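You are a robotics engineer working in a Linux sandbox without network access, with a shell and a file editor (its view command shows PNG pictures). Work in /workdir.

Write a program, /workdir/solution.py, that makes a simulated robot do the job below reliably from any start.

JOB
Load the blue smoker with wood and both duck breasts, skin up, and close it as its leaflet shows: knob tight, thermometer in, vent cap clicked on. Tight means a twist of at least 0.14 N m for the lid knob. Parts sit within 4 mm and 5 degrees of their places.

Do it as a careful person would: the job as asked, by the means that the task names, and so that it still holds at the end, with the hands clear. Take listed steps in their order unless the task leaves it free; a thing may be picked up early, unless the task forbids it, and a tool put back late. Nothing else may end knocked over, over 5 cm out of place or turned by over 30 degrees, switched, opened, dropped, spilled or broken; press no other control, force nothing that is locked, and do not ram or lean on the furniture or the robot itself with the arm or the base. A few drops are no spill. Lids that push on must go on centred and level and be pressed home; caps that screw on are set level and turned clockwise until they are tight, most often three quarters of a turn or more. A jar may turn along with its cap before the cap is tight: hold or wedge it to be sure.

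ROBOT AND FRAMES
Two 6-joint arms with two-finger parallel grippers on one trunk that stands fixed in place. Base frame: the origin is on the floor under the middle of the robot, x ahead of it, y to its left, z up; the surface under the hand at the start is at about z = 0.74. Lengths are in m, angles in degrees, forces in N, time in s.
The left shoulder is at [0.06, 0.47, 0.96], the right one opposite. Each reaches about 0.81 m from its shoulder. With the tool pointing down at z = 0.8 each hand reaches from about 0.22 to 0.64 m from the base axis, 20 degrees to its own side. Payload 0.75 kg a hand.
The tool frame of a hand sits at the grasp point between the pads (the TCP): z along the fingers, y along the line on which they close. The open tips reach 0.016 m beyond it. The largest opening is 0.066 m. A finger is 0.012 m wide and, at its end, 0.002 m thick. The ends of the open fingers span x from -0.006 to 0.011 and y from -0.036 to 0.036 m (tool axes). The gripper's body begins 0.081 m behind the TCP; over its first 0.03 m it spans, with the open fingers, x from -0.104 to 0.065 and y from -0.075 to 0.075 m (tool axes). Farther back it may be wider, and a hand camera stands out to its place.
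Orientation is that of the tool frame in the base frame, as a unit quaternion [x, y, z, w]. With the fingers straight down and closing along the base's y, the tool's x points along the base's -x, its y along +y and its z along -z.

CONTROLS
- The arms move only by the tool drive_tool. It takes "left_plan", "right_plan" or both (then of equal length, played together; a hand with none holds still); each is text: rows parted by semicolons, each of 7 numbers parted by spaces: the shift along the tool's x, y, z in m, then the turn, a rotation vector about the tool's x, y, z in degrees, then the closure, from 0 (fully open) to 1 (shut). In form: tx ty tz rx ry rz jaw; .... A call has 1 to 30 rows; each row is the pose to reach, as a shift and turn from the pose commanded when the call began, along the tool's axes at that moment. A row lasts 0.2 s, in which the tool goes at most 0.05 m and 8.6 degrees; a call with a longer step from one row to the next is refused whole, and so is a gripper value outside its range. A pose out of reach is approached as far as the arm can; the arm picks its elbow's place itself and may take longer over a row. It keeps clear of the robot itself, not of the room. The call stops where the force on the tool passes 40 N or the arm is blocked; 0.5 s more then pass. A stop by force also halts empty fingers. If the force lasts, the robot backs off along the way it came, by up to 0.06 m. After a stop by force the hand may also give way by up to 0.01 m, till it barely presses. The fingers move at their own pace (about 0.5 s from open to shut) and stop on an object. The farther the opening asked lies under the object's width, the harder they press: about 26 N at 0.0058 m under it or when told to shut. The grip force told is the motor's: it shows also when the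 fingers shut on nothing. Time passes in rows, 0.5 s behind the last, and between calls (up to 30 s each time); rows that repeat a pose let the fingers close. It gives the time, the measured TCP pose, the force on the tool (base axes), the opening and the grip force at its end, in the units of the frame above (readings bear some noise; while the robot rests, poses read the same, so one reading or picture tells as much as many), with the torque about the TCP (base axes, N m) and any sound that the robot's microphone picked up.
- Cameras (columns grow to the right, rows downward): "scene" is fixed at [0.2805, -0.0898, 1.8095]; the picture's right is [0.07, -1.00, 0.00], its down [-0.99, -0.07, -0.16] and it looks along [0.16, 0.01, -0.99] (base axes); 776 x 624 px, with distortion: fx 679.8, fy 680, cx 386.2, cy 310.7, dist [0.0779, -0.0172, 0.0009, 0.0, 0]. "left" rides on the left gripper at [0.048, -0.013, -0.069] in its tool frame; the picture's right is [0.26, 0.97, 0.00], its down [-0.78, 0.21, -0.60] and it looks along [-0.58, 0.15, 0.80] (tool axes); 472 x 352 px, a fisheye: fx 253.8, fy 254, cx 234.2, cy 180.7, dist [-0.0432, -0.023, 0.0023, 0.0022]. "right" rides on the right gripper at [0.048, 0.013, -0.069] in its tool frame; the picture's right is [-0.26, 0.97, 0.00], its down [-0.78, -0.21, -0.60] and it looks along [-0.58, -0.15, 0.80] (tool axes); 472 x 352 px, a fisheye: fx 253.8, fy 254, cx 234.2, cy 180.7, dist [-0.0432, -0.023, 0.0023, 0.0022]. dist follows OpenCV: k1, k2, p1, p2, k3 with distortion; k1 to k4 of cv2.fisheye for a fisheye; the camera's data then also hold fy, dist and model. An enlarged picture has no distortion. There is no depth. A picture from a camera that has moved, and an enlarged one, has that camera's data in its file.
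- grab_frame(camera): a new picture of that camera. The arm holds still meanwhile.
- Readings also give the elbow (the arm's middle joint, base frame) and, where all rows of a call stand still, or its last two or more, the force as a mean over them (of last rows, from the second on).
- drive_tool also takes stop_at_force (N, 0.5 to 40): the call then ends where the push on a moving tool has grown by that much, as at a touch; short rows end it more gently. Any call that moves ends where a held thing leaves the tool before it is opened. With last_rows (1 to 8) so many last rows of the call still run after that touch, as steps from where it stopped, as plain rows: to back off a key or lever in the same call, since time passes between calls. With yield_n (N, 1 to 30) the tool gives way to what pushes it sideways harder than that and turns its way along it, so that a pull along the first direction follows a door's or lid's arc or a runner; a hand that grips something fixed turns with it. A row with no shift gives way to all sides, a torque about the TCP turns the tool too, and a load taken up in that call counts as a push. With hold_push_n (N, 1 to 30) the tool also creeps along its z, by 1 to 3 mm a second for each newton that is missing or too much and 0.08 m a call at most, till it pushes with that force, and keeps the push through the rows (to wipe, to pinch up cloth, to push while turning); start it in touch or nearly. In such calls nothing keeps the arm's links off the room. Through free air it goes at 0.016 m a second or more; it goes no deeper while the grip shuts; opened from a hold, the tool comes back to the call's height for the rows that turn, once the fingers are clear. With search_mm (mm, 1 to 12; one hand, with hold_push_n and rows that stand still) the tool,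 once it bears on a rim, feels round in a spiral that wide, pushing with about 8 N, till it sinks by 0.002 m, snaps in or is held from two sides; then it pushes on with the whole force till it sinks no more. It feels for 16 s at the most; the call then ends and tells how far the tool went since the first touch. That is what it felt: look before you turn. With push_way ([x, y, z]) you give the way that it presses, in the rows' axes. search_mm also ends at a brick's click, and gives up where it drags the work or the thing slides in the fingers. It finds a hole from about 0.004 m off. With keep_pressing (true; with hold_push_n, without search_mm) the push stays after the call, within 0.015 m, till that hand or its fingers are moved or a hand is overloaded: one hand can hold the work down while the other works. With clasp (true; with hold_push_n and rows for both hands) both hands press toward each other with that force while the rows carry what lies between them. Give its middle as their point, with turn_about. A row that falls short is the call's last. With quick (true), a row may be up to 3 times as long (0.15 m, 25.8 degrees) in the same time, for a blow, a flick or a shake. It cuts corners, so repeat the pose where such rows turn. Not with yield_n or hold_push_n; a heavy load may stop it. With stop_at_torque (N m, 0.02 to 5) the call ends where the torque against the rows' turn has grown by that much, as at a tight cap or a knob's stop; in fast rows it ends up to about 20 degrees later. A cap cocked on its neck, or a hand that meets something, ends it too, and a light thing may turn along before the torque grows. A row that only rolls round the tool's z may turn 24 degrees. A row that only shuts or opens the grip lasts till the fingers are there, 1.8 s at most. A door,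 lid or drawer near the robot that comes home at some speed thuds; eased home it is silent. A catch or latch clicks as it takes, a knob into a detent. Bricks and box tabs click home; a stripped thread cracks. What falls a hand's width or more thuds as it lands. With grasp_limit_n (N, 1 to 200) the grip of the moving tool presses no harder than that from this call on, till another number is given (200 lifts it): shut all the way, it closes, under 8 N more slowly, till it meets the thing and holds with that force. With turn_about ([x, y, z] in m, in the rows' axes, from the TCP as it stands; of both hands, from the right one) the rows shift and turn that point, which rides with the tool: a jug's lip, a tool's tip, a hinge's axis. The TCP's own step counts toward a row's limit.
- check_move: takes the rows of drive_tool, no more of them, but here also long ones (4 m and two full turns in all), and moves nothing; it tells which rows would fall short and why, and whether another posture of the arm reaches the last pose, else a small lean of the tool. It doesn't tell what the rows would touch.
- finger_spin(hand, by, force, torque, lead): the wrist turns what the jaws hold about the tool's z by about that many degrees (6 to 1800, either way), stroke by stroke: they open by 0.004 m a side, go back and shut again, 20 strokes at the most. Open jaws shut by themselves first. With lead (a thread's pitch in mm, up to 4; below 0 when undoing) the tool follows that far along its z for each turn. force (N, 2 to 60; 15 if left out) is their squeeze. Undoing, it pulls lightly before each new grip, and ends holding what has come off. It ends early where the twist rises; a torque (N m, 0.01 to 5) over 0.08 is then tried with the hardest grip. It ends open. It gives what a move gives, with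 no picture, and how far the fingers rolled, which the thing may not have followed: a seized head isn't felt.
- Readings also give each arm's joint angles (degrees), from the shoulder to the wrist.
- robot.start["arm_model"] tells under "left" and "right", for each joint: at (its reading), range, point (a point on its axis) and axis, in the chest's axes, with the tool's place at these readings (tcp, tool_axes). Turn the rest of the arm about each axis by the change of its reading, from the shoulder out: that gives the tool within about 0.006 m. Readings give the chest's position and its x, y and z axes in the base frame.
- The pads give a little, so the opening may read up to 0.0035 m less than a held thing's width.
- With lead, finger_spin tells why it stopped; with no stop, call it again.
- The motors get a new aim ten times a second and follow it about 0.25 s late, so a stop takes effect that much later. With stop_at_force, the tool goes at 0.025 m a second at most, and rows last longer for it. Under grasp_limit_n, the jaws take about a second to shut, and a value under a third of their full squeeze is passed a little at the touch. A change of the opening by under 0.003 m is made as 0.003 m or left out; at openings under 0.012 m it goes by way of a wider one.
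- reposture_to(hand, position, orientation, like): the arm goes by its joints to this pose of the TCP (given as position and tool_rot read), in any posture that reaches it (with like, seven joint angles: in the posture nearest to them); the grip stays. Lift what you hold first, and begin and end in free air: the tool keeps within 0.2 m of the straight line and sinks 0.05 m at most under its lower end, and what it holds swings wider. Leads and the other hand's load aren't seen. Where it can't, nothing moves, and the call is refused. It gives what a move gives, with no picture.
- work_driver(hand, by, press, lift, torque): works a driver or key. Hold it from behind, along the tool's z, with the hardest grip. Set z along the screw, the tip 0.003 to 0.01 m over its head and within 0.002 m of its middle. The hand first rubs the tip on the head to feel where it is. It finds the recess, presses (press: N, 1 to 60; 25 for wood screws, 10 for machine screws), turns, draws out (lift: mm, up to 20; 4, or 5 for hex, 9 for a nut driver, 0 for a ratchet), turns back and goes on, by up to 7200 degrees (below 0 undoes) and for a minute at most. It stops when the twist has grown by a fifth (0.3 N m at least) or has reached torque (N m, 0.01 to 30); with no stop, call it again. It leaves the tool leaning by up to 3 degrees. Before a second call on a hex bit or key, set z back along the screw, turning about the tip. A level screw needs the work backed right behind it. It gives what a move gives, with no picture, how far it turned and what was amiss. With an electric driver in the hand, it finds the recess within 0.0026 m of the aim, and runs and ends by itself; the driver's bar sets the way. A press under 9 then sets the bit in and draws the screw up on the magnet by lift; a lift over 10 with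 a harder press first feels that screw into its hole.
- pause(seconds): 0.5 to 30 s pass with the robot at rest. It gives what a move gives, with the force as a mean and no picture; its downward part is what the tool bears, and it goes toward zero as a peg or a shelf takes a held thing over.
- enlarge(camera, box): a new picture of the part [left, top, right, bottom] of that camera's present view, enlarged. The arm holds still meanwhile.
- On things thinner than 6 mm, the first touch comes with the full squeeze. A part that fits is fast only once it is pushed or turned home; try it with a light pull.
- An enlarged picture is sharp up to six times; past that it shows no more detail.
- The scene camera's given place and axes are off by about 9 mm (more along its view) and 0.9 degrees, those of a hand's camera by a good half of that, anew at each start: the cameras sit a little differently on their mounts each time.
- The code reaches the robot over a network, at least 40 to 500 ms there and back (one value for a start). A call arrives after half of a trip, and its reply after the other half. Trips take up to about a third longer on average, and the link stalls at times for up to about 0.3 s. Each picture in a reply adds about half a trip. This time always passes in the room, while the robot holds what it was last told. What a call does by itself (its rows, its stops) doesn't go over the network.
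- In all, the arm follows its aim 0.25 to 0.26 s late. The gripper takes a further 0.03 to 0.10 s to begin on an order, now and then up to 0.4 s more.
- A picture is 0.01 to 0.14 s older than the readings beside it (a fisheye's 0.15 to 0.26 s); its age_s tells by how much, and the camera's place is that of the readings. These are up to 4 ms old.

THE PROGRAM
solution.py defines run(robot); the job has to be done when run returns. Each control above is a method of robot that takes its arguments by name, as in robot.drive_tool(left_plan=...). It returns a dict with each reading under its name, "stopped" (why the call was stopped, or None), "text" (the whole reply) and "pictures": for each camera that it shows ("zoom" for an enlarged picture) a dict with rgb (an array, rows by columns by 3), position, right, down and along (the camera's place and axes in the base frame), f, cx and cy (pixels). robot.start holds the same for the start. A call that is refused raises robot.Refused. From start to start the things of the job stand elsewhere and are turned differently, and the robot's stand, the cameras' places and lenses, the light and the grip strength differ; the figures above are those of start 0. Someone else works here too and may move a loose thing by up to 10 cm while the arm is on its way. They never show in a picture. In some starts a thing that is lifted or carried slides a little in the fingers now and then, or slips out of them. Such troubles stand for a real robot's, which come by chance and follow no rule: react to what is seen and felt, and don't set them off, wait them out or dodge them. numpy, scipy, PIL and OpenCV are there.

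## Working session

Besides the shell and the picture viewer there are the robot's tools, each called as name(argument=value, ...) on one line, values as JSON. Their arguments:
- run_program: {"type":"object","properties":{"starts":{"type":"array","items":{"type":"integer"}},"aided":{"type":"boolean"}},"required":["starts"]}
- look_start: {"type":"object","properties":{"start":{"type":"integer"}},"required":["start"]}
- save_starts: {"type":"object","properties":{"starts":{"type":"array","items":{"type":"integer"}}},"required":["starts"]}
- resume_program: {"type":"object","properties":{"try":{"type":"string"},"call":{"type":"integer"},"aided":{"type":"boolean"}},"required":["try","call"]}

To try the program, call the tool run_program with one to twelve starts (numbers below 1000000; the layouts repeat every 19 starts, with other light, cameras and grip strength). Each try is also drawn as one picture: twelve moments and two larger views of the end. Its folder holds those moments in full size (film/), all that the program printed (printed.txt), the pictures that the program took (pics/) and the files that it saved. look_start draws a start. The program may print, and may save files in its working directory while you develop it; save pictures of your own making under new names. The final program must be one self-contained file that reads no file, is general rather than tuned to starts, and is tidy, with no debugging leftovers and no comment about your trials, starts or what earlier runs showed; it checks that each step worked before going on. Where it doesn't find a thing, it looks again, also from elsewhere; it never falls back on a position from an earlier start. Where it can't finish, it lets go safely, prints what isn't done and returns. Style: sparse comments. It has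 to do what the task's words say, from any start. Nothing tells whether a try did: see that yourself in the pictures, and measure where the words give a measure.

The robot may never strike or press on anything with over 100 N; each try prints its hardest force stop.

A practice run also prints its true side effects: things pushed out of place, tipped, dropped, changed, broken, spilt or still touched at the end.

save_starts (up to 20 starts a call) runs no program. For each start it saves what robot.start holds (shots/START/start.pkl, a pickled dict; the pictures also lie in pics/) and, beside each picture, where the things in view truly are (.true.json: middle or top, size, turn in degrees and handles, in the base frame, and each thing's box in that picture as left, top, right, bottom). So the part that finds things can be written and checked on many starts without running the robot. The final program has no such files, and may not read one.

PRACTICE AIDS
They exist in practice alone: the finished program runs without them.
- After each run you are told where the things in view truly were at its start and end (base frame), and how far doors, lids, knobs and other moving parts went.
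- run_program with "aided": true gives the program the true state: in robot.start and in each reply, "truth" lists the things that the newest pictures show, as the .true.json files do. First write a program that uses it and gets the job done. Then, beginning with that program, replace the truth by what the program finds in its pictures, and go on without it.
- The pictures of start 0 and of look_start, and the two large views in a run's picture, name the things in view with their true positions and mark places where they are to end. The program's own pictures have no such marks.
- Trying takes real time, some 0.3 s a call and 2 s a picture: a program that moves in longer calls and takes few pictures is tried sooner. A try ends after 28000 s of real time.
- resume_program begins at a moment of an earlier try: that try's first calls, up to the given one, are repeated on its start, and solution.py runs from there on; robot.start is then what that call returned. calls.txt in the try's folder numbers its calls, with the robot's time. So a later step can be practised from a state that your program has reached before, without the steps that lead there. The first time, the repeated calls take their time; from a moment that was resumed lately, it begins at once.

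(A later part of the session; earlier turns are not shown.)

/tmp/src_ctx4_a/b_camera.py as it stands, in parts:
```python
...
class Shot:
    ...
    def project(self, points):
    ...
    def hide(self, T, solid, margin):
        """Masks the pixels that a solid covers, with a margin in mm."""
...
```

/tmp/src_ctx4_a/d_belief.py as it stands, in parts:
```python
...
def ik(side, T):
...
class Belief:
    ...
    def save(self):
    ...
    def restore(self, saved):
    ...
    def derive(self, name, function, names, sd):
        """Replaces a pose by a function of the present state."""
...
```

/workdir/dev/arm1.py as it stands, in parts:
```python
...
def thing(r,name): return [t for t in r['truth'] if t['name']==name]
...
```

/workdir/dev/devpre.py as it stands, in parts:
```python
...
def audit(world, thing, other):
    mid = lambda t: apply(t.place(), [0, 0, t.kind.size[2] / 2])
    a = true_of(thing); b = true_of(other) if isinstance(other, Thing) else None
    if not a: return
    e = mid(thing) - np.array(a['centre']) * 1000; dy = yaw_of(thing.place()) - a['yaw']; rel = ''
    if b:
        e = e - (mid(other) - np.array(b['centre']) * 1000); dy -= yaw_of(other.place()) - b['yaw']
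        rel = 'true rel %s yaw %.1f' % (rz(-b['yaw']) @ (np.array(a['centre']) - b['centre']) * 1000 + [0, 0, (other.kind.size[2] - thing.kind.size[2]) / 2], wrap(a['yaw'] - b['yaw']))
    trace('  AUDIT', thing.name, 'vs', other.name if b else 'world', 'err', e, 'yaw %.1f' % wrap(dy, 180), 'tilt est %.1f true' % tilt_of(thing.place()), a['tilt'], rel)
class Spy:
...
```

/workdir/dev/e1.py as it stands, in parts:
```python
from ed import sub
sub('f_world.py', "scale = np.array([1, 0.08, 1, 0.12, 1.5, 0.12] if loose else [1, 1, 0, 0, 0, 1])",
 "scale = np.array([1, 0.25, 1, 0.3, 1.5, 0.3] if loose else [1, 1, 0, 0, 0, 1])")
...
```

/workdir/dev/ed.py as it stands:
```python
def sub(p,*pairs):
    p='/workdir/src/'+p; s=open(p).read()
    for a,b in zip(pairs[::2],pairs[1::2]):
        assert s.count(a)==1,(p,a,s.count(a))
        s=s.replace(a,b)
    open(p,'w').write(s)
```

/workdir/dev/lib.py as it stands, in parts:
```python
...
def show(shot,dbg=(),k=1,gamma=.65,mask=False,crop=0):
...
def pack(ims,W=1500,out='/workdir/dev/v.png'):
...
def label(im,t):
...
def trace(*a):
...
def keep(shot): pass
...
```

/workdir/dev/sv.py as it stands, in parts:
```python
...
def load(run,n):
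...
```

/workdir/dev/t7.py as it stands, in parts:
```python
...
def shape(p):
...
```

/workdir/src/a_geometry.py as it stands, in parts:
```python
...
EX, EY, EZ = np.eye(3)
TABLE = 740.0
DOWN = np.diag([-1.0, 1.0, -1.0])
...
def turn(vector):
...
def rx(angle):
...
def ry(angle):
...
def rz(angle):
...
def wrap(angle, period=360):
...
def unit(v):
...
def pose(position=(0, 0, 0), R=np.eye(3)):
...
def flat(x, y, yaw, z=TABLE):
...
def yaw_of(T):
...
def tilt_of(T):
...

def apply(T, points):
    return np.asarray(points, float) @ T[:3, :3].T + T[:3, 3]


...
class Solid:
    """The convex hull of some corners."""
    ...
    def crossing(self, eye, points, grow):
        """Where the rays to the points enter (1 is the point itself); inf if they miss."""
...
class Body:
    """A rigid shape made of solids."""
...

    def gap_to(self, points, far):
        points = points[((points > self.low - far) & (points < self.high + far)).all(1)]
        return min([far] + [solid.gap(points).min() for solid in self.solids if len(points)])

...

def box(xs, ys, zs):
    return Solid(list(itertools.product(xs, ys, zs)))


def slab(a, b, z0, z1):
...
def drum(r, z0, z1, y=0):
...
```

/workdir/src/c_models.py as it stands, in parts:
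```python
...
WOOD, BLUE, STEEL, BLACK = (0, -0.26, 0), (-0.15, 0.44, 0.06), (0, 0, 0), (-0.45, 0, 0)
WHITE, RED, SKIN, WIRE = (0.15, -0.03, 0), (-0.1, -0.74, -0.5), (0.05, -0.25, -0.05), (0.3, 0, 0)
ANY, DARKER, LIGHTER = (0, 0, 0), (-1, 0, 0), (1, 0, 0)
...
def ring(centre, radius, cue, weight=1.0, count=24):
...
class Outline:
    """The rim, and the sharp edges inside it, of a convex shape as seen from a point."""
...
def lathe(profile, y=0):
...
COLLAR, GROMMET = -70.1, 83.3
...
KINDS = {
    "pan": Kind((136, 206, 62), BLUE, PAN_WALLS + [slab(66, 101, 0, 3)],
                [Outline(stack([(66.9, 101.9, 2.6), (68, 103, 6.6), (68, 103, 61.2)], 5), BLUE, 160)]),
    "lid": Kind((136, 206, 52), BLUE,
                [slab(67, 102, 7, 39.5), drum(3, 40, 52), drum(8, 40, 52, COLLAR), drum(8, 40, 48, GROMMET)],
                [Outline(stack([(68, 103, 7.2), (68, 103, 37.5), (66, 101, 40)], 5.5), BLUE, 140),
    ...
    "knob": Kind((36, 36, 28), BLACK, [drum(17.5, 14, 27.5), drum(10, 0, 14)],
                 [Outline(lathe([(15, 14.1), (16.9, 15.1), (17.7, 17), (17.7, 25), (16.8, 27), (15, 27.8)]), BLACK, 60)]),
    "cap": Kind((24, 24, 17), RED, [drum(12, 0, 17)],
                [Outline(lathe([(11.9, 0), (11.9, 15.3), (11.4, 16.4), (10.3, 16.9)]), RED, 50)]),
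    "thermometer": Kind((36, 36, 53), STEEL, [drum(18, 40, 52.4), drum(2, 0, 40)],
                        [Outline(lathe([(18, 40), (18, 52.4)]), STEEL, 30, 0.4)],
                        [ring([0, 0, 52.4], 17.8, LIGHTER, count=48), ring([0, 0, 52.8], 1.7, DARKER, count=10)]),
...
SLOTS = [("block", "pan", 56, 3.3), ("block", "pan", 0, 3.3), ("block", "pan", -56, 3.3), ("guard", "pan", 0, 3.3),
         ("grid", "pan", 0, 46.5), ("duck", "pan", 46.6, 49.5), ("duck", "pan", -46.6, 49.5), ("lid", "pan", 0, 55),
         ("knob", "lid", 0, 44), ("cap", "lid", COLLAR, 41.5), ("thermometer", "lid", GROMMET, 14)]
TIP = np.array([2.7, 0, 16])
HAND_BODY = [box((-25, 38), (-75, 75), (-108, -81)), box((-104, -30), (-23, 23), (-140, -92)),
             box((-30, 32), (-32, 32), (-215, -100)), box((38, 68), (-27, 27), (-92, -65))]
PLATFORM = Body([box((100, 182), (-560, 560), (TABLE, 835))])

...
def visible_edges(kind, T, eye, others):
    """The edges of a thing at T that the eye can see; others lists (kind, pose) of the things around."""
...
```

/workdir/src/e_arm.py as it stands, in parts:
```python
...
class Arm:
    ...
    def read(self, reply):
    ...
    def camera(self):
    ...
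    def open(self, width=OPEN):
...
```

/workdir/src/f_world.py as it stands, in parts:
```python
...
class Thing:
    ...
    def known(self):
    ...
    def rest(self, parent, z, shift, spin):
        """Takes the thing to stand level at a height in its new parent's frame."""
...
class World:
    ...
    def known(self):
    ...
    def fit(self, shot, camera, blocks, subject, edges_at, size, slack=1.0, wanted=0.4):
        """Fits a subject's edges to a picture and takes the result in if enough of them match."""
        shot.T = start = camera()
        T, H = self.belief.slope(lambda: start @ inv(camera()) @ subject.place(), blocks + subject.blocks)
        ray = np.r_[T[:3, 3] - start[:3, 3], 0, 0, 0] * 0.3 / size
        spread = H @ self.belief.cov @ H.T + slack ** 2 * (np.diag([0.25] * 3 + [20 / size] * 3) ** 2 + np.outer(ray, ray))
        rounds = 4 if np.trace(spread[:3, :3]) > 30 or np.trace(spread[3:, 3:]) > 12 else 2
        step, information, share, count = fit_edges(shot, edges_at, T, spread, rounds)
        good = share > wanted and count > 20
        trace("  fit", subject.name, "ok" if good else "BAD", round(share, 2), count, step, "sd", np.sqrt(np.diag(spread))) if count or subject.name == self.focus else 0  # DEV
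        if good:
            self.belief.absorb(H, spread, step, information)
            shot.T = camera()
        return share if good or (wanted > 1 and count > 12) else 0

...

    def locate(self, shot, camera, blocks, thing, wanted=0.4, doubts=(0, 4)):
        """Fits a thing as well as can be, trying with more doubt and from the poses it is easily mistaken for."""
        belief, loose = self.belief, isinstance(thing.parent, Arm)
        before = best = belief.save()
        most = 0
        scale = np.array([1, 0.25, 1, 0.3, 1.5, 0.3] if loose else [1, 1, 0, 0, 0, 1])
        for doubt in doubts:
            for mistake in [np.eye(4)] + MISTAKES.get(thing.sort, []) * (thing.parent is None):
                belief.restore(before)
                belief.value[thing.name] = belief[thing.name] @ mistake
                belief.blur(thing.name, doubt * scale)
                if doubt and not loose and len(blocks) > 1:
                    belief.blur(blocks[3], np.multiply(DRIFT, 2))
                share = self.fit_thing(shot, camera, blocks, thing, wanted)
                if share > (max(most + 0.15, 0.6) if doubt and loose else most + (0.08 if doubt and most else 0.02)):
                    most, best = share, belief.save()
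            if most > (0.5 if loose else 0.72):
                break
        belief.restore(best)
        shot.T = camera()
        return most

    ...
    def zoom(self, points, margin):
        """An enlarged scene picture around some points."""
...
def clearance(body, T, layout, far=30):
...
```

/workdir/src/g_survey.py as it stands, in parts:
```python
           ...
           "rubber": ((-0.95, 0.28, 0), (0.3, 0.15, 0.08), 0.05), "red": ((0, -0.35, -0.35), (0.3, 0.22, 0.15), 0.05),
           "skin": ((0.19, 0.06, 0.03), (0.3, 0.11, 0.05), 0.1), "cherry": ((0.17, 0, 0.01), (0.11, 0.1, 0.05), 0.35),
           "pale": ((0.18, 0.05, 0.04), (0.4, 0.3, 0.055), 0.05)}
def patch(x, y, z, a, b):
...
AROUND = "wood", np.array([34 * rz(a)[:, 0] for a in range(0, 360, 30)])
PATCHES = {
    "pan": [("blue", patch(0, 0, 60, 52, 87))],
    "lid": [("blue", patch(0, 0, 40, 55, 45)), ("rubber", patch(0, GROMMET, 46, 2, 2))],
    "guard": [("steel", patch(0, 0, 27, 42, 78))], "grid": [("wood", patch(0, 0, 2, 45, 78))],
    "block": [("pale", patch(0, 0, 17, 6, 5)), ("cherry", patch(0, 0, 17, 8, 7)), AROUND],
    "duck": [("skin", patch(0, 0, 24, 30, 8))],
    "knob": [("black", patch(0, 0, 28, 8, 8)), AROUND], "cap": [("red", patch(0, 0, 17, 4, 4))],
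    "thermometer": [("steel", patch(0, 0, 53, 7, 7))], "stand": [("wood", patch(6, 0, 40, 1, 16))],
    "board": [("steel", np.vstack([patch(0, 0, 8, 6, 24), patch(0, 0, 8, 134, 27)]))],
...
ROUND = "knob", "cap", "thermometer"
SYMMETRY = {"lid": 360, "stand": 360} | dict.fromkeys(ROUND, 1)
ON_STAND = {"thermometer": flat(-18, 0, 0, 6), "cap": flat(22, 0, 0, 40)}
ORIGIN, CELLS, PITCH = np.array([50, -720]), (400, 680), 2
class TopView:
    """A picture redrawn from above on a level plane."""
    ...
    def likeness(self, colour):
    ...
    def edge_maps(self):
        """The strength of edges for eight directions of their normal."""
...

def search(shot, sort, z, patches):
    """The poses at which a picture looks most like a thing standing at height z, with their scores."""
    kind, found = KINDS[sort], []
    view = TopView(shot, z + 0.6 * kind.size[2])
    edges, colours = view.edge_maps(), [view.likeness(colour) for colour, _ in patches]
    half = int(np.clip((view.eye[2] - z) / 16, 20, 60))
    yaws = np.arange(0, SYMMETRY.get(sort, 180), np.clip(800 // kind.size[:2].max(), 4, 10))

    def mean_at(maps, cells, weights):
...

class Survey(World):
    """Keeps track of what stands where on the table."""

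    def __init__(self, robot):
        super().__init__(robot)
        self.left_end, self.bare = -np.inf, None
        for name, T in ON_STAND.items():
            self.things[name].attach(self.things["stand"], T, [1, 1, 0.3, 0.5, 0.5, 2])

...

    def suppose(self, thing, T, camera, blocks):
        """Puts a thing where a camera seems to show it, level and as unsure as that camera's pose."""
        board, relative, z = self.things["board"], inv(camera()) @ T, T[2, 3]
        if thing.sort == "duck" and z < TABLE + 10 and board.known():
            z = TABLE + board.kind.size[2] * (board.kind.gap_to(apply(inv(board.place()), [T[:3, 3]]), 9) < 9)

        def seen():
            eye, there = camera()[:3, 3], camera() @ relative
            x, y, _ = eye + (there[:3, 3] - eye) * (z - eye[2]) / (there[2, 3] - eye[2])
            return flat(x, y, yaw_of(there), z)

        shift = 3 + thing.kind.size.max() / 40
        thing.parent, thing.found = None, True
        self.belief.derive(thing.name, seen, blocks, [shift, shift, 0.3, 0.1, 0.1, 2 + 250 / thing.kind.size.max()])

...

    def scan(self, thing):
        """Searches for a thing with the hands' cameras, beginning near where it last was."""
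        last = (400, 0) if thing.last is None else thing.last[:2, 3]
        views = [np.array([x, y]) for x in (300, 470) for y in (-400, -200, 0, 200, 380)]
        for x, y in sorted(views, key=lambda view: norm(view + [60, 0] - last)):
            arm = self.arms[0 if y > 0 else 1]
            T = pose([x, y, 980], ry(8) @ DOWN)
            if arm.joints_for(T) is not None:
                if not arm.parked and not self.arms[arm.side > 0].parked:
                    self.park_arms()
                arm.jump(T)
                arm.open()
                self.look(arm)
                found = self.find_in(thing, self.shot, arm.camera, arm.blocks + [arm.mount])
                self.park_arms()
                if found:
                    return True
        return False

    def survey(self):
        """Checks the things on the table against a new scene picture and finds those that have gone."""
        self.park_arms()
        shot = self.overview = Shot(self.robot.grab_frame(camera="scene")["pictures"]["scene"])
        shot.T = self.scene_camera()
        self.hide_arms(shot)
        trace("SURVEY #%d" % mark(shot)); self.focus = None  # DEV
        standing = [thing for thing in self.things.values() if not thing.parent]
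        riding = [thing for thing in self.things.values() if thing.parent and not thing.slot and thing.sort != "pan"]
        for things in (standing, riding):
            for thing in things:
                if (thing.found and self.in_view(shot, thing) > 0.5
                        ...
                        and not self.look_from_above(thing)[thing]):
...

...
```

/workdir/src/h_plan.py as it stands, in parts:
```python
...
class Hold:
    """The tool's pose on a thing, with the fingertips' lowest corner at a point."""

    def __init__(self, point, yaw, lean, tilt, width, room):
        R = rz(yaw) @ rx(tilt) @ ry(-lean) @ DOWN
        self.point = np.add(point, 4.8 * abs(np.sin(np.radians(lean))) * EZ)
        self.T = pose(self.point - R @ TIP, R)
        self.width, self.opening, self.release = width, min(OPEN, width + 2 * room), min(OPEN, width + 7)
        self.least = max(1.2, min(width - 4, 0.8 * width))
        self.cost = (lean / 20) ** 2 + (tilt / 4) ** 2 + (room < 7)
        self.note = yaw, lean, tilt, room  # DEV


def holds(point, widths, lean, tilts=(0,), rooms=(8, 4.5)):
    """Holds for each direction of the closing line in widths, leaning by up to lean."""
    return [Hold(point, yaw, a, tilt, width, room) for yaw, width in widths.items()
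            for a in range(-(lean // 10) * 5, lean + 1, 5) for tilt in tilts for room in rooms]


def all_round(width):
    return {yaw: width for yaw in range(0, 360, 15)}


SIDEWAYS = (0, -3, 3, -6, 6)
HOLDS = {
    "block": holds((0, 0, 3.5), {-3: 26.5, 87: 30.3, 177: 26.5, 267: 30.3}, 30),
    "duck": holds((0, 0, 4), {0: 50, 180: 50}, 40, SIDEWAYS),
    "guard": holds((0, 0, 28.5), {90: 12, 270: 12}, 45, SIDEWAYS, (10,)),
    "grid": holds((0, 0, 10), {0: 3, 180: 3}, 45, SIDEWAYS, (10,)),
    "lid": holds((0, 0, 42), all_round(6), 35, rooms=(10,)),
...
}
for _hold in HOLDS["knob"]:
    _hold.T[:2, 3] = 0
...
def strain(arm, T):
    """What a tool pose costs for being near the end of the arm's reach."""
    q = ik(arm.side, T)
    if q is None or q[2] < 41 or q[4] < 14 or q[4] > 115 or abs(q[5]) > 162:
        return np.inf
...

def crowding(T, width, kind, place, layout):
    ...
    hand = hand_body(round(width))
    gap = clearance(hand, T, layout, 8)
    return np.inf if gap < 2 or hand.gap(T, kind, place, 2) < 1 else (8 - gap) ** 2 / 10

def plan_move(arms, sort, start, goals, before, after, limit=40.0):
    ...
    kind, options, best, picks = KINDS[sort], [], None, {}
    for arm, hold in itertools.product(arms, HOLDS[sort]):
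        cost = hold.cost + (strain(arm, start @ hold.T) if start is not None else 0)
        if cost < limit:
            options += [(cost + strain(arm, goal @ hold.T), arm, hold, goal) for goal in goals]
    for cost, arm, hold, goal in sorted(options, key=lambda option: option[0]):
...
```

```bash
cd /workdir; f() { grep -E "GRASP block|AUDIT block|REST|INSPECT|!!!|lowered" | sed -E 's/([0-9]\.[0-9])[0-9]+/\1/g; s/ +/ /g; s/tilt est/t/; s/true rel/rel/; s/AUDIT //; s/vs pan//' | cut -c1-100; }; n=$(grep -m1 -n "does not go" runs/031_start26/trace.txt | cut -d' ' -f1 | cut -d: -f2); echo $n; awk -v n=$n '$1>n-42 && $1<=n' runs/031_start26/trace.txt | f; echo; grep -h -E "INSPECT" -B400 runs/031_start36/trace.txt | awk '$1>250 && $1<420' | f | grep -v lowered | head -40
```

```text
396
359 block 3  err [-1.2 -2.4 4.5] yaw -0.3 t 13.0 true 1 rel [ 1. 1. 75.5] yaw 0.0
361 block 3  err [-1.6 -0.3 4.7] yaw 0.0 t 0.5 true 13 rel [ 0. 2. 71.5] yaw 0.0
366 block 3  err [-1.3 -0.5 4.6] yaw -0.5 t 0.6 true 13 rel [-1. 2. 7.5] yaw 0.0
370 block 3  err [-1.1 -0.4 4.7] yaw -0.1 t 0.6 true 12 rel [-1. 2. 7.5] yaw 0.0
374 block 3  err [-1.1 -0.7 4.7] yaw -0.8 t 0.4 true 12 rel [-1. 2. 7.5] yaw 1.0
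375 lowered to 3.8 miss [-0.9 0.3 -2.6 -0.1 0.2 0.2]
376 lowered to 0.7 miss [-0.9 0.3 -5.7 -0.1 0.2 0.3]
376 REST block 6.4
380 block 3  err [-0.3 -0.4 4.3] yaw -0.2 t 0.6 true 4 rel [0. 1. 5.5] yaw 0.0
381 lowered to 3.8 miss [-0.9 0.4 -2.6 -0.1 0.4 0.2]
382 lowered to 0.7 miss [-0.9 0.3 -5.8 -0.1 0.3 0.3]
382 REST block 6.4
386 block 3  err [-1.1 -0.4 4.3] yaw 0.0 t 0.5 true 4 rel [0. 2. 5.5] yaw 0.0
390 block 3  err [-1.1 -0.3 4.3] yaw -0.0 t 0.6 true 4 rel [0. 2. 5.5] yaw 0.0
394 block 3  err [-1. -0.4 4.3] yaw -0.0 t 0.5 true 4 rel [0. 2. 5.5] yaw 0.0
395 lowered to 3.8 miss [-1. 0.4 -2.7 -0. 0.4 -0.1]
396 lowered to 0.7 miss [-1. 0.4 -5.8 -0. 0.4 -0.1]
396 REST block 6.5
396 !!! the block does not go into its seat

254 block 2  err [-1.2 0.1 0.6] yaw 0.2 t 0.4 true 1 rel [-0. 55. 76.5] yaw -180.0
256 block 2  err [-0.9 0.8 1.4] yaw 0.1 t 0.3 true 1 rel [ 2. 57. 75.5] yaw -180.0
261 block 2  err [-1.2 -0.3 1.2] yaw 0.1 t 0.2 true 1 rel [ 2. 57. 9.5] yaw -180.0
263 block 2  err [-0.9 -0.2 0.9] yaw -0.1 t 0.2 true 1 rel [ 1. 57. 10.5] yaw -180.0
266 REST block 1.7
270 block 2  err [-1.3 0.5 0.4] yaw -0.1 t 0.2 true 1 rel [ 2. 58. 4.5] yaw -180.0
274 block 2  err [-0.8 -0.7 -0.2] yaw 0.2 t 0.1 true 0 rel [ 2. 57. 3.5] yaw -180.0
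278 INSPECT block 2 0.8 [ 2.4 57.4 3.3] 2.8 0.5
278 block 2  err [ 0.4 -1. -0.2] yaw -0.5 t 0.1 true 0 rel [ 2. 57. 3.5] yaw -180.0
278 GRASP block 2 right (87, 0, 0, 8) [ 361.2 -105.8 743.3]
292 block 2 vs world err [-1.2 -3.1 -0.2] yaw -1.3 t 0.1 true 0 
299 block 2  err [ 1.3 -1.9 -1.6] yaw -0.8 t 0.6 true 1 rel [-1.1 54. 6.5] yaw -179.0
303 block 2  err [ 0.2 -2.1 -0.2] yaw -0.3 t 0.1 true 0 rel [-1.1 54. 3.5] yaw -179.0
307 INSPECT block 2 0.8 [ 0.1 54.4 3.3] 1.6 0.3
307 block 2  err [ 0.4 -1.7 -0.2] yaw -0.7 t 0.2 true 0 rel [-1.1 54. 3.5] yaw -179.0
307 GRASP block 3 right (177, 0, 0, 8) [ 425. -229.8 740. ]
320 block 3 vs world err [-3.1 -3.9 0.5] yaw -0.2 t 0.1 true 0 
326 block 3  err [-2.2 -1.8 0.9] yaw 1.5 t 0.2 true 0 rel [-3. 0.1 78.5] yaw 179.0
328 block 3  err [-1.9 -1. 1.7] yaw 1.0 t 0.1 true 0 rel [-3. 2.1 76.5] yaw 179.0
333 block 3  err [-1.4 -1.6 1.9] yaw 1.0 t 0.1 true 0 rel [-1. 1. 8.5] yaw 179.0
336 REST block 2.5
340 block 3  err [-1.6 -1.9 1.8] yaw 1.3 t 0.4 true 0 rel [-1. 1. 3.5] yaw 179.0
342 block 3  err [-2. -2.1 1.4] yaw 1.0 t 0.0 true 0 rel [-2. 2. 4.5] yaw 179.0
346 block 3  err [-2.5 -1.5 -0.1] yaw 0.5 t 0.2 true 0 rel [-1.9 3. 3.5] yaw 179.0
350 INSPECT block 2 0.8 [ 0.2 54.4 3.4] 1.6 0.5
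350 block 2  err [ 0.4 -1.7 -0.1] yaw -0.5 t 0.2 true 0 rel [-1.1 54. 3.5] yaw -179.0
350 INSPECT block 3 0.9 [-0.8 2.9 3.4] 3.0 0.8
350 block 3  err [-0.1 -1.1 -0.1] yaw 0.2 t 0.2 true 0 rel [-1.9 3. 3.5] yaw 179.0
350 GRASP block 3 right (87, 0, 0, 8) [ 306.9 -102.6 743.4]
364 block 3 vs world err [-2.5 -2.6 -0.1] yaw -0.4 t 0.2 true 0 
370 block 3  err [ 0.4 -1.5 -1.2] yaw 0.7 t 0.3 true 1 rel [-1. 0. 7.5] yaw 179.0
374 block 3  err [-0.1 -0.9 -0.2] yaw 0.3 t 0.2 true 0 rel [-1. 1. 3.5] yaw 179.0
378 INSPECT block 2 0.8 [-0. 54.4 3.6] 1.6 0.2
378 block 2  err [ 0.5 -1.5 0.1] yaw -0.8 t 0.2 true 0 rel [-1.1 54. 3.5] yaw -179.0
378 INSPECT block 3 0.9 [0.3 0.9 3.3] 1.0 0.8
378 block 3  err [-0.1 -1.2 -0.2] yaw 0.2 t 0.2 true 0 rel [-1. 1. 3.5] yaw 179.0
378 GRASP block 1 right (87, 0, 0, 8) [ 305. -305.7 739.7]
388 block 1 vs world err [-3.8 -2.7 0.2] yaw 0.0 t 0.1 true 0 
395 block 1  err [ 0.9 -0.7 -1.2] yaw 0.7 t 0.2 true 0 rel [ -3. -57. 77.5] yaw 179.0
397 block 1  err [ 1. -1.3 -0.7] yaw 1.4 t 0.4 true 1 rel [ -2. -57. 11.5] yaw 179.0
```

```bash
cd /workdir/dev; cat > g4.py <<'E'
from sv import *
fs=sorted(glob.glob('/workdir/runs/030_start24/shot*.pkl')); ims=[]
best=[]
for f in fs:
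    s=load('030_start24',int(f[-7:-4]))
    c=[t for t in s.d['truth'] if t['name']=='vent cap' and t['tilt']>100]
    if c:
        p=np.array(c[0]['centre'])*1000; u=s.project(p); k=s.lens['f']/norm(p-s.T[:3,3])
        if (u>40).all() and (u<s.size-40).all(): best.append((k,f[-7:-4],s,u))
best.sort(key=lambda b:-b[0]); print(len(best),c)
for k,n,s,u in best[:2]+[b for b in best if b[2].fisheye][:2]:
    r=int(75*k); im=show(s)[max(0,int(u[1])-r):int(u[1])+r,max(0,int(u[0])-r):int(u[0])+r]; ims.append(label(cv2.resize(im,None,fx=320/im.shape[0],fy=320/im.shape[0]),n))
f=cv2.imread('/workdir/runs/031_start22/film.png'); print(f.shape); h=f.shape[0]; ims.append(cv2.resize(f[int(h*.55):],None,fx=1300/f.shape[1],fy=1300/f.shape[1],interpolation=cv2.INTER_AREA))
pack(ims,1400)
E
python3 g4.py
```

```text
15 [{'name': 'vent cap', 'centre': [0.42, -0.009, 0.748], 'size': [0.024, 0.024, 0.017], 'yaw': -23.0, 'tilt': 180, 'foot_top_z': [0.74, 0.757]}]
(1000, 1280, 3)
```

View /workdir/dev/v.png

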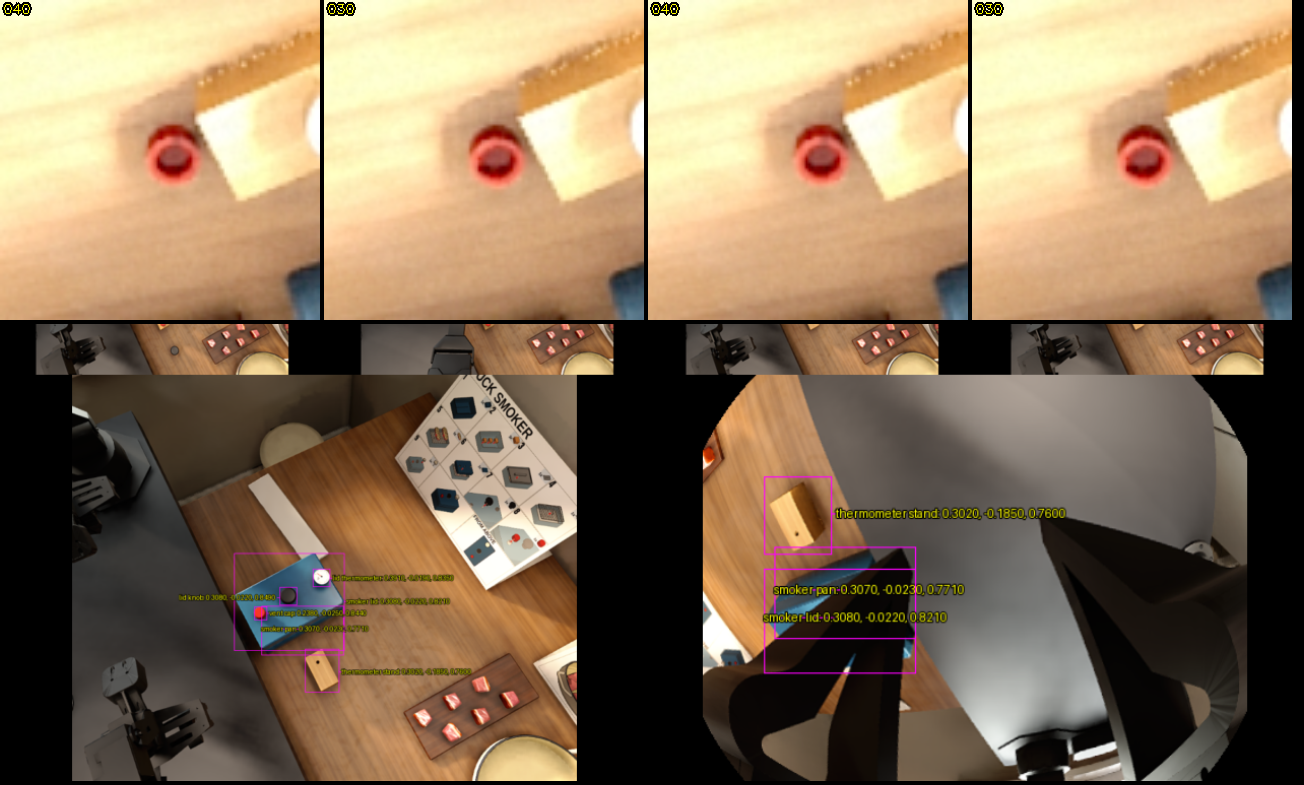

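```bash
cd /workdir/dev; cat > e3.py <<'E'
from ed import sub
sub('a_geometry.py','''def apply(T, points):''','''def is_tipped(T):
    return tilt_of(T) > 45


def apply(T, points):''',
'''    def gap_to(self, points, far):''','''    def lowest(self, T):
        return (self.wire @ T[2, :3]).min() + T[2, 3]

    def lying(self, R, x, y, z):
        """The pose turned by R with the middle over a point and the lowest corner at height z."""
        return pose(np.r_[[x, y] - (R @ self.middle)[:2], z - self.lowest(pose(R=R))], R)

    def gap_to(self, points, far):''',
'''def box(xs, ys, zs):''','''def heights(points, layout):
    """The height of the topmost surface over some points of the table; layout lists (body, pose)."""
    eye, points = np.r_[points[0, :2], 1e5], np.c_[points[:, :2], np.full(len(points), TABLE)]
    hits = [solid.crossing(apply(inv(T), eye), apply(inv(T), points), 0) for body, T in layout for solid in body.solids]
    return eye[2] + np.minimum(1, np.min(hits, 0)) * (TABLE - eye[2])


def box(xs, ys, zs):''')
sub('c_models.py','''                [slab(67, 102, 7, 39.5), drum(3, 40, 52), drum(8, 40, 52, COLLAR), drum(8, 40, 48, GROMMET)],''',
'''                [slab(63, 98, 0, 7), slab(67, 102, 7, 39.5), drum(3, 40, 52), drum(8, 40, 52, COLLAR),
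                 drum(8, 40, 48, GROMMET)],''',
'''                 [Outline(lathe([(15, 14.1), (16.9, 15.1), (17.7, 17), (17.7, 25), (16.8, 27), (15, 27.8)]), BLACK, 60)]),''',
'''                 [Outline(lathe([(15, 14.1), (16.9, 15.1), (17.7, 17), (17.7, 25), (16.8, 27), (15, 27.8)]), BLACK, 60),
                  Outline(lathe([(10, 0), (10, 14)]), BLACK, 24, 0.7)]),''',
'''(10.3, 16.9)]), RED, 50)]),''','''(10.3, 16.9)]), RED, 50)],
                [ring([0, 0, -0.2], 8.3, DARKER, count=24)]),''',
'''                        [Outline(lathe([(18, 40), (18, 52.4)]), STEEL, 30, 0.4)],''',
'''                        [Outline(lathe([(18, 40), (18, 52.4)]), STEEL, 30, 0.4),
                         Outline(lathe([(2, 0), (2, 34)]), STEEL, 24, 0.6)],''')
sub('f_world.py','''        good = share > wanted and count > 20
''','''        good = share > wanted and count > (12 if share > 0.5 else 20)
''',
'''    def locate(self, shot, camera, blocks, thing, wanted=0.4, doubts=(0, 4)):''','''    def locate(self, shot, camera, blocks, thing, wanted=0.4, doubts=(0, 4, 11)):''',
'''            if most > (0.5 if loose else 0.72):
                break''','''            if most > (0.5 if loose else 0.72) or (doubt and (most or not loose)):
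                break''')
s=open('/workdir/src/g_survey.py').read()
a=s.index('def search('); b=s.index('class Survey')
s=s[:a]+'''def search(shot, sort, z, patches, rest=np.eye(3), area=None):
    """The scores and poses at which a picture looks most like a thing resting at height z, within an area."""
    kind, found = KINDS[sort], []
    view = TopView(shot, z + 0.6 * kind.size[2])
    edges, colours = view.edge_maps(), [view.likeness(colour) for colour, _ in patches]
    half = int(np.clip((view.eye[2] - z) / 16, 20, 60))
    period = 360 if abs(rest[2, 2]) < 0.9 and sort in ROUND else SYMMETRY.get(sort, 180)
    yaws = np.arange(0, period, np.clip(800 // kind.size[:2].max(), 4, 10))
    tile = np.dstack(np.indices((2 * half, 2 * half))) * PITCH

    def mean_at(maps, cells, weights):
        total = np.zeros((2 * half, 2 * half), "f4")
        for image, (i, k), weight in zip(maps, np.rint(cells).astype(int) - half, weights):
            if 0 <= i <= CELLS[0] - 2 * half and 0 <= k <= CELLS[1] - 2 * half:
                total += weight * image[i:i + 2 * half, k:k + 2 * half]
        return total / (np.sum(weights) + 1e-9)

    for x, y in itertools.product(np.arange(190, 700, 2 * half * PITCH), np.arange(-560, 500, 2 * half * PITCH)):
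        places = tile + [x, y]
        for yaw in yaws:
            T = kind.lying(rz(yaw) @ rest, *places[half, half], z)
            score = (places[..., 0] < 720) * (area(places, yaw) if area else 1.0)
            for image, (_, points) in zip(colours, patches):
                score = score * mean_at([image] * len(points), view.cells(apply(T, points)), [1] * len(points))
            if score.max() < 0.15:
                continue
            rows = visible_edges(kind, T, view.eye, [])
            points = apply(T, rows[:, :3])
            cells = view.cells(points)
            tangent = view.cells(points + rows[:, 3:6] @ T[:3, :3].T) - cells
            bins = (np.rint(np.arctan2(tangent[:, 1], tangent[:, 0]) * 8 / np.pi).astype(int) + 4) % 8
            score = np.sqrt(score) * mean_at([edges[k] for k in bins], cells, rows[:, 12])
            for _ in range(4):
                i, k = np.unravel_index(score.argmax(), score.shape)
                found.append((score[i, k], places[i, k], yaw))
                score[max(0, i - 8):i + 9, max(0, k - 8):k + 9] = 0
    best = []
    for score, place, yaw in sorted(found, key=lambda item: -item[0])[:600]:
        if score > 0.15 and all(norm(place - other) > 0.6 * kind.size[:2].min() for _, other, _ in best):
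            best.append((score, place, yaw))
    return [(score, kind.lying(rz(yaw) @ rest, *place, z)) for score, place, yaw in best[:4]]


def leaning(kind, T, layout):
    """The pose in which a flat thing let down at T comes to rest on the bodies under it."""
    steps = [np.arange(1.5 - size / 2, size / 2, 3) for size in kind.size[:2]]
    points = apply(T, [(x, y, 0) for x, y in itertools.product(*steps)])
    cloud = np.c_[points[:, :2] - T[:2, 3], heights(points, layout)]
    planes = Solid(np.r_[cloud, np.zeros((1, 3))]).planes
    plane = max(planes[planes[:, 2] > 0.01], key=lambda plane: plane[3] / plane[2])
    tilt = unit(np.cross(EZ, plane[:3])) * np.degrees(np.arccos(plane[2]))
    return pose([*T[:2, 3], -plane[3] / plane[2]], turn(tilt) @ T[:3, :3])


'''+s[b:]
a=s.index('    def suppose('); b=s.index('    def scan(')
s=s[:a]+'''    def suppose(self, thing, T, camera, blocks, firm):
        """Puts a thing where a camera seems to show it, as unsure as that camera's pose."""
        relative = inv(camera()) @ T

        def seen():
            eye, there = camera()[:3, 3], camera() @ relative
            position = eye + (there[:3, 3] - eye) * (T[2, 3] - eye[2]) / (there[2, 3] - eye[2])
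            return pose(position, rz(yaw_of(there @ inv(T))) @ T[:3, :3])

        shift, spin = 3 + thing.kind.size.max() / 40, 2 + 250 / thing.kind.size.max()
        rise, tilt = (4, 7) if not firm else (0.7, 2) if is_tipped(T) else (0.3, 0.1)
        thing.parent, thing.found = None, True
        self.belief.derive(thing.name, seen, blocks, [shift, shift, rise, tilt, tilt, spin])

    def searches(self, thing):
        """Where and how to search for a thing, in order: the height, colours, ways of resting and area."""
        sort, last, board = thing.sort, thing.last, self.things["board"]
        riders = [other for other in self.things.values() if other.parent is thing and other.found]
        plain, upright = PATCHES[sort][:sort not in ("pan", "grid")], [np.eye(3)]
        full = PATCHES[sort] + [(colour, apply(self.belief[other.name], points))
                                for other in riders for colour, points in PATCHES[other.sort]]

        def on_board(places, yaw):
            local = (places - board.place()[:2, 3]) @ board.place()[:2, :2]
            return (abs(local) < [100, 12]).all(2) & (abs(wrap(yaw - yaw_of(board.place()), 180)) < 12)

        def near(places, _):
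            return norm(places - last[:2, 3], axis=2) < 140

        if sort == "duck" and board.known() and last is None:
            yield TABLE + board.kind.size[2], full, upright, on_board
        if last is not None:
            yield thing.kind.lowest(last), plain, upright + TIPPED.get(sort, []), near
        yield TABLE + (thing.slot[3] if thing.slot else 0), plain if riders and sort != "stand" else full, upright, None
        if last is not None and sort in TIPPED:
            yield TABLE, plain, TIPPED[sort], None

    def candidates(self, thing, shot, z, patches, rests, area):
        """The likely poses of a thing, the likeliest first."""
        free, usual = shot.free.copy(), -90 if thing.last is None else yaw_of(thing.last)
        for other in self.known():
            if other.sort == thing.sort or not area:
                for solid in other.kind.solids:
                    shot.hide(other.place(), solid, 0)
        places = [place for rest in rests for place in search(shot, thing.sort, z, patches, rest, area)]
        places.sort(key=lambda place: -place[0])
        shot.free = free
        trace("FIND", thing.name, area and area.__name__, [(round(float(s), 2), T[:2, 3], round(tilt_of(T))) for s, T in places[:6]])  # DEV
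        return [T if is_tipped(T) or (thing.sort in SYMMETRY and not thing.slot)
                else flat(*T[:2, 3], wrap(yaw_of(T) - usual, 180) + usual, T[2, 3]) for _, T in places[:9]]

    def restings(self, thing, T, eye):
        """The poses that a thing appearing at T may have, each with its bearer, if seated, and whether it lies flat."""
        kind, layout = thing.kind, self.layout(thing)
        sight = apply(T, kind.middle) - eye

        def at(z):
            return pose(T[:3, 3] + sight * (z - kind.lowest(T)) / sight[2], T[:3, :3])

        if thing.slot:
            return [(T, None, True)]
        for name, seat in SEATS.get(thing.sort, []):
            seat = self.things[name].place() @ seat
            if self.things[name].known() and not is_tipped(T) and norm((at(seat[2, 3]) - seat)[:2, 3]) < 10:
                yield_seat = [(at(seat[2, 3]), self.things[name], True)]
                break
        else:
            yield_seat = []
        z = kind.lowest(T)
        for _ in range(2):
            z = heights(apply(at(z), [kind.middle]), layout)[0]
        firm = np.ptp(heights(apply(at(z), kind.middle + 0.8 * (kind.wire - kind.middle)), layout)) < 2
        poses = [at(z)]
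        if not firm and not is_tipped(T) and thing.sort not in ROUND:
            poses += [U for U in (at(TABLE), leaning(kind, at(z / 2 + TABLE / 2 + 5), layout)) if not is_tipped(U)]
        return yield_seat + [(U, None, firm) for U in poses]

    def find_in(self, thing, shot, camera, blocks):
        """Searches a picture for a thing and checks the likely places, on enlarged pictures if it is the scene's."""
        before, parent, best = self.belief.save(), thing.parent, None
        most = least = {"grid": 0.45, "block": 0.6}.get(thing.sort, 0.55)
        for how in list(self.searches(thing)):
            shot.T = camera()
            for T in self.candidates(thing, shot, *how) if most < least + 0.12 else []:
                if most >= least + 0.12 and norm((T - best[1])[:2, 3]) > 45:
                    continue
                close = shot if shot.fisheye else self.zoom(apply(T, thing.kind.wire), 30)
                for U, bearer, firm in self.restings(thing, T, camera()[:3, 3]) if close else []:
                    self.suppose(thing, U, camera, blocks, firm)
                    share = self.locate(close, camera, blocks, thing, 0.4, doubts=(0,))
                    share += 0.1 * (tilt_of(U) > 150) + 0.06 * bool(bearer) - 0.04 * (not firm)
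                    trace("   as", round(tilt_of(U)), U[:3, 3], bearer and bearer.name, firm, round(share, 2), "->", thing.place()[:3, 3], round(tilt_of(thing.place())))  # DEV
                    if share > most:
                        most, best = share, (self.belief.save(), U, bearer)
                    self.belief.restore(before)
                    thing.parent, thing.found = parent, False
                keep(close)  # DEV
        if best:
            saved, U, bearer = best
            self.belief.restore(saved)
            thing.parent, thing.found = None, True
            if bearer:
                thing.rest(bearer, (inv(bearer.place()) @ U)[2, 3], 1.5, 1.5)
            audit(self, thing, None)  # DEV
        return thing.found

'''+s[b:]
s=s.replace('''        for name, seat in SEATS.get(thing.sort, []):
            seat = self.things[name].place() @ seat
            if self.things[name].known() and not is_tipped(T) and norm((at(seat[2, 3]) - seat)[:2, 3]) < 10:
                yield_seat = [(at(seat[2, 3]), self.things[name], True)]
                break
        else:
            yield_seat = []
''','''        seats = [(self.things[name], flat(0, y, 0, z)) for sort, name, y, z in SLOTS if sort == thing.sort]
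        seats += [(self.things["stand"], seat) for sort, seat in ON_STAND.items() if sort == thing.sort]
        seats = [(bearer, bearer.place() @ seat) for bearer, seat in seats if bearer.known() and not is_tipped(T)]
        seated = [(at(U[2, 3]), bearer, True) for bearer, U in seats if norm((at(U[2, 3]) - U)[:2, 3]) < 10]
''').replace("return yield_seat +","return seated +")
s=s.replace('''        standing = [thing for thing in self.things.values() if not thing.parent]
''','''        for thing in self.things.values():
            if not thing.found and thing.last is not None:
                self.find_in(thing, shot, self.scene_camera, ["scene"])
        standing = [thing for thing in self.things.values() if not thing.parent]
''')
s=s.replace('''"skin": ((0.19, 0.06, 0.03), (0.3, 0.11, 0.05), 0.1),''','''"skin": ((0.22, 0.08, 0.045), (0.25, 0.11, 0.075), 0.15),''')
s=s.replace('''    "block": [("pale", patch(0, 0, 17, 6, 5)), ("cherry", patch(0, 0, 17, 8, 7)), AROUND],''','''    "block": [("pale", patch(0, 0, 13, 6, 5)), ("cherry", patch(0, 0, 17, 8, 7)), AROUND],''')
s=s.replace('''patch(0, 0, 28, 8, 8)), AROUND], "cap": [("red", patch(0, 0, 17, 4, 4))],''','''patch(0, 0, 22, 7, 7)), AROUND], "cap": [("red", patch(0, 0, 10, 4, 4))],''')
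s=s.replace('''patch(0, 0, 53, 7, 7))]''','''patch(0, 0, 48, 7, 7))]''')
s=s.replace('''ON_STAND = {''','''TIPPED = {"block": [ry(90), rx(90)], "cap": [ry(90), ry(180)], "knob": [ry(61), ry(90), ry(180)],
          "thermometer": [ry(68), ry(90), ry(180)]}
ON_STAND = {''')
open('/workdir/src/g_survey.py','w').write(s)

sub('h_plan.py','''    """The tool's pose on a thing, with the fingertips' lowest corner at a point."""

    def __init__(self, point, yaw, lean, tilt, width, room):
        R = rz(yaw) @ rx(tilt) @ ry(-lean) @ DOWN
        self.point = np.add(point, 4.8 * abs(np.sin(np.radians(lean))) * EZ)
        self.T = pose(self.point - R @ TIP, R)
''','''    """The tool's pose on a thing, with the fingertips at a point."""

    def __init__(self, point, R, width, room, cost):
        self.point, self.T, self.cost = point, pose(point - R @ TIP, R), cost
''','''        self.cost = (lean / 20) ** 2 + (tilt / 4) ** 2 + (room < 7)
        self.note = yaw, lean, tilt, room  # DEV
''','''        self.note = round(yaw_of(R @ DOWN)), round(tilt_of(R @ DOWN)), room  # DEV
''','''    """Holds for each direction of the closing line in widths, leaning by up to lean."""
    return [Hold(point, yaw, a, tilt, width, room) for yaw, width in widths.items()
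            for a in range(-(lean // 10) * 5, lean + 1, 5) for tilt in tilts for room in rooms]
''','''    """Holds for each direction of the closing line in widths that lean by up to lean and reach down to a point."""
    return [Hold(point + 4.8 * abs(ry(a)[0, 2]) * EZ, rz(yaw) @ rx(tilt) @ ry(-a) @ DOWN, width, room,
                 (a / 20) ** 2 + (tilt / 4) ** 2 + (room < 7))
            for yaw, width in widths.items() for a in range(-(lean // 10) * 5, lean + 1, 5)
            for tilt in tilts for room in rooms]


def slanted(z, widths):
    """Holds through a point of a thing's axis from all sides, for when it has tipped over."""
    turns = [(rz(yaw) @ ry(a) @ DOWN, width) for yaw, width in widths.items() for a in range(-175, 180, 10)]
    return [Hold(z * EZ + 3 * R[:, 2], R, width, 7, 0) for R, width in turns]
''','''def all_round(width):
    return {yaw: width for yaw in range(0, 360, 15)}
''','''def all_round(width, step=15):
    return dict.fromkeys(range(0, 360, step), width)
''','''SIDEWAYS = (0, -3, 3, -6, 6)
''','''SIDEWAYS, BLOCK_WIDTHS = (0, -3, 3, -6, 6), {-3: 26.5, 87: 30.3, 177: 26.5, 267: 30.3}
''','''{-3: 26.5, 87: 30.3, 177: 26.5, 267: 30.3}, 30)''','''BLOCK_WIDTHS, 30)''',
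'''for _hold in HOLDS["knob"]:''','''SLANTED = {"block": slanted(8.5, BLOCK_WIDTHS), "cap": slanted(8.5, all_round(24, 45)),
           "knob": slanted(19, all_round(36, 45)), "thermometer": slanted(44.5, all_round(36, 45))}
for _hold in HOLDS["knob"]:''',
'''    q = ik(arm.side, T)
    if q is None or''','''    q = ik(arm.side, T) if T[2, 2] < -0.55 else None
    if q is None or''',
'''    gap = clearance(hand, T, layout, 8)
''','''    if hand.lowest(T) < TABLE + 2 or HOUSING.lowest(T) < TABLE + 8:
        return np.inf
    gap = clearance(hand, T, layout, 8)
''',
'''    for arm, hold in itertools.product(arms, HOLDS[sort]):
        cost = hold.cost + (strain(arm, start @ hold.T) if start is not None else 0)
        if cost < limit:
''','''    tipped = start is not None and is_tipped(start)
    for arm, hold in itertools.product(arms, SLANTED.get(sort, []) if tipped else HOLDS[sort]):
        cost = hold.cost + (strain(arm, start @ hold.T) if start is not None else 0)
        if tipped:
            cost += (tilt_of(start @ hold.T @ pose(R=DOWN)) / 30) ** 2 + (20 * (start @ hold.T)[2, 1]) ** 2
        if cost < limit:
''')
sub('c_models.py','''PLATFORM = Body(''','''HOUSING = Body(HAND_BODY)
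PLATFORM = Body(''')
E
python3 e3.py; grep -n "hand_body\|HAND_BODY" ../src/*.py | wc -l
```

```text
8
```

```bash
cd /workdir && wc -l src/*.py && cat dev/build.sh && ls dev runs | head -100
```

```text
  175 src/a_geometry.py
  123 src/b_camera.py
  187 src/c_models.py
  120 src/d_belief.py
  210 src/e_arm.py
  187 src/f_world.py
  308 src/g_survey.py
  129 src/h_plan.py
  226 src/i_hands.py
  271 src/k_job.py
    4 src/z_run.py
 1940 total
#!/bin/bash
# build.sh [dev main [RUN CALL]]  -> solution.py ; without argument the final file
cd /workdir
if [ -n "$1" ]; then cat src/[a-y]_*.py dev/devpre.py dev/$1 > solution.py; if [ -n "$2" ]; then echo "RESUME=('$2',$3)" >> solution.py; else echo "RESUME=None" >> solution.py; fi; else cat src/[a-z]_*.py | grep -v '# DEV$' > solution.py; fi
python3 -c "import ast;ast.parse(open('/workdir/solution.py').read())" && wc -l solution.py
dev:
a1.py
a2.py
a3.py
a4.py
arm0.py
arm1.py
b1.py
b2.py
b3.py
b4.py
b5.py
b6.py
ba.py
base.py
build.sh
c1.py
c2.py
c3.py
cal0.pkl
cal_3.pkl
cal_8.pkl
crops.py
devpre.py
dims.py
dry.py
e1.py
e2.py
e3.py
ed.py
f1.py
f2.py
f3.py
g1.py
g2.py
g3.py
g4.py
geo.py
kin0.py
lay.py
leaf.py
lib.py
m0.png
m1.png
m2.png
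m3.png
m3.py
m4.py
main_a.py
main_b.py
main_k.py
mk.sh
mont.py
mount.pkl
o1.txt
o2.txt
panT.pkl
rep.sh
s1.py
sheet.py
sv.py
t1.py
t10.py
t11.py
t2.py
t3.py
t4.py
t5.py
t6.py
t7.py
t8.py
t9.py
v.png
v1.png
vis0.py
x0.py
x1.py
x2.py
x3.py
x4.py

runs:
002_start0
003_start2
004_start4
005_start15
006_start15
006_start3
007_start3
008_start2
008_start4
008_start6
008_start9
009_start3
009_start8
010_start6
011_start6
012_start16
013_start0
014_start3
```

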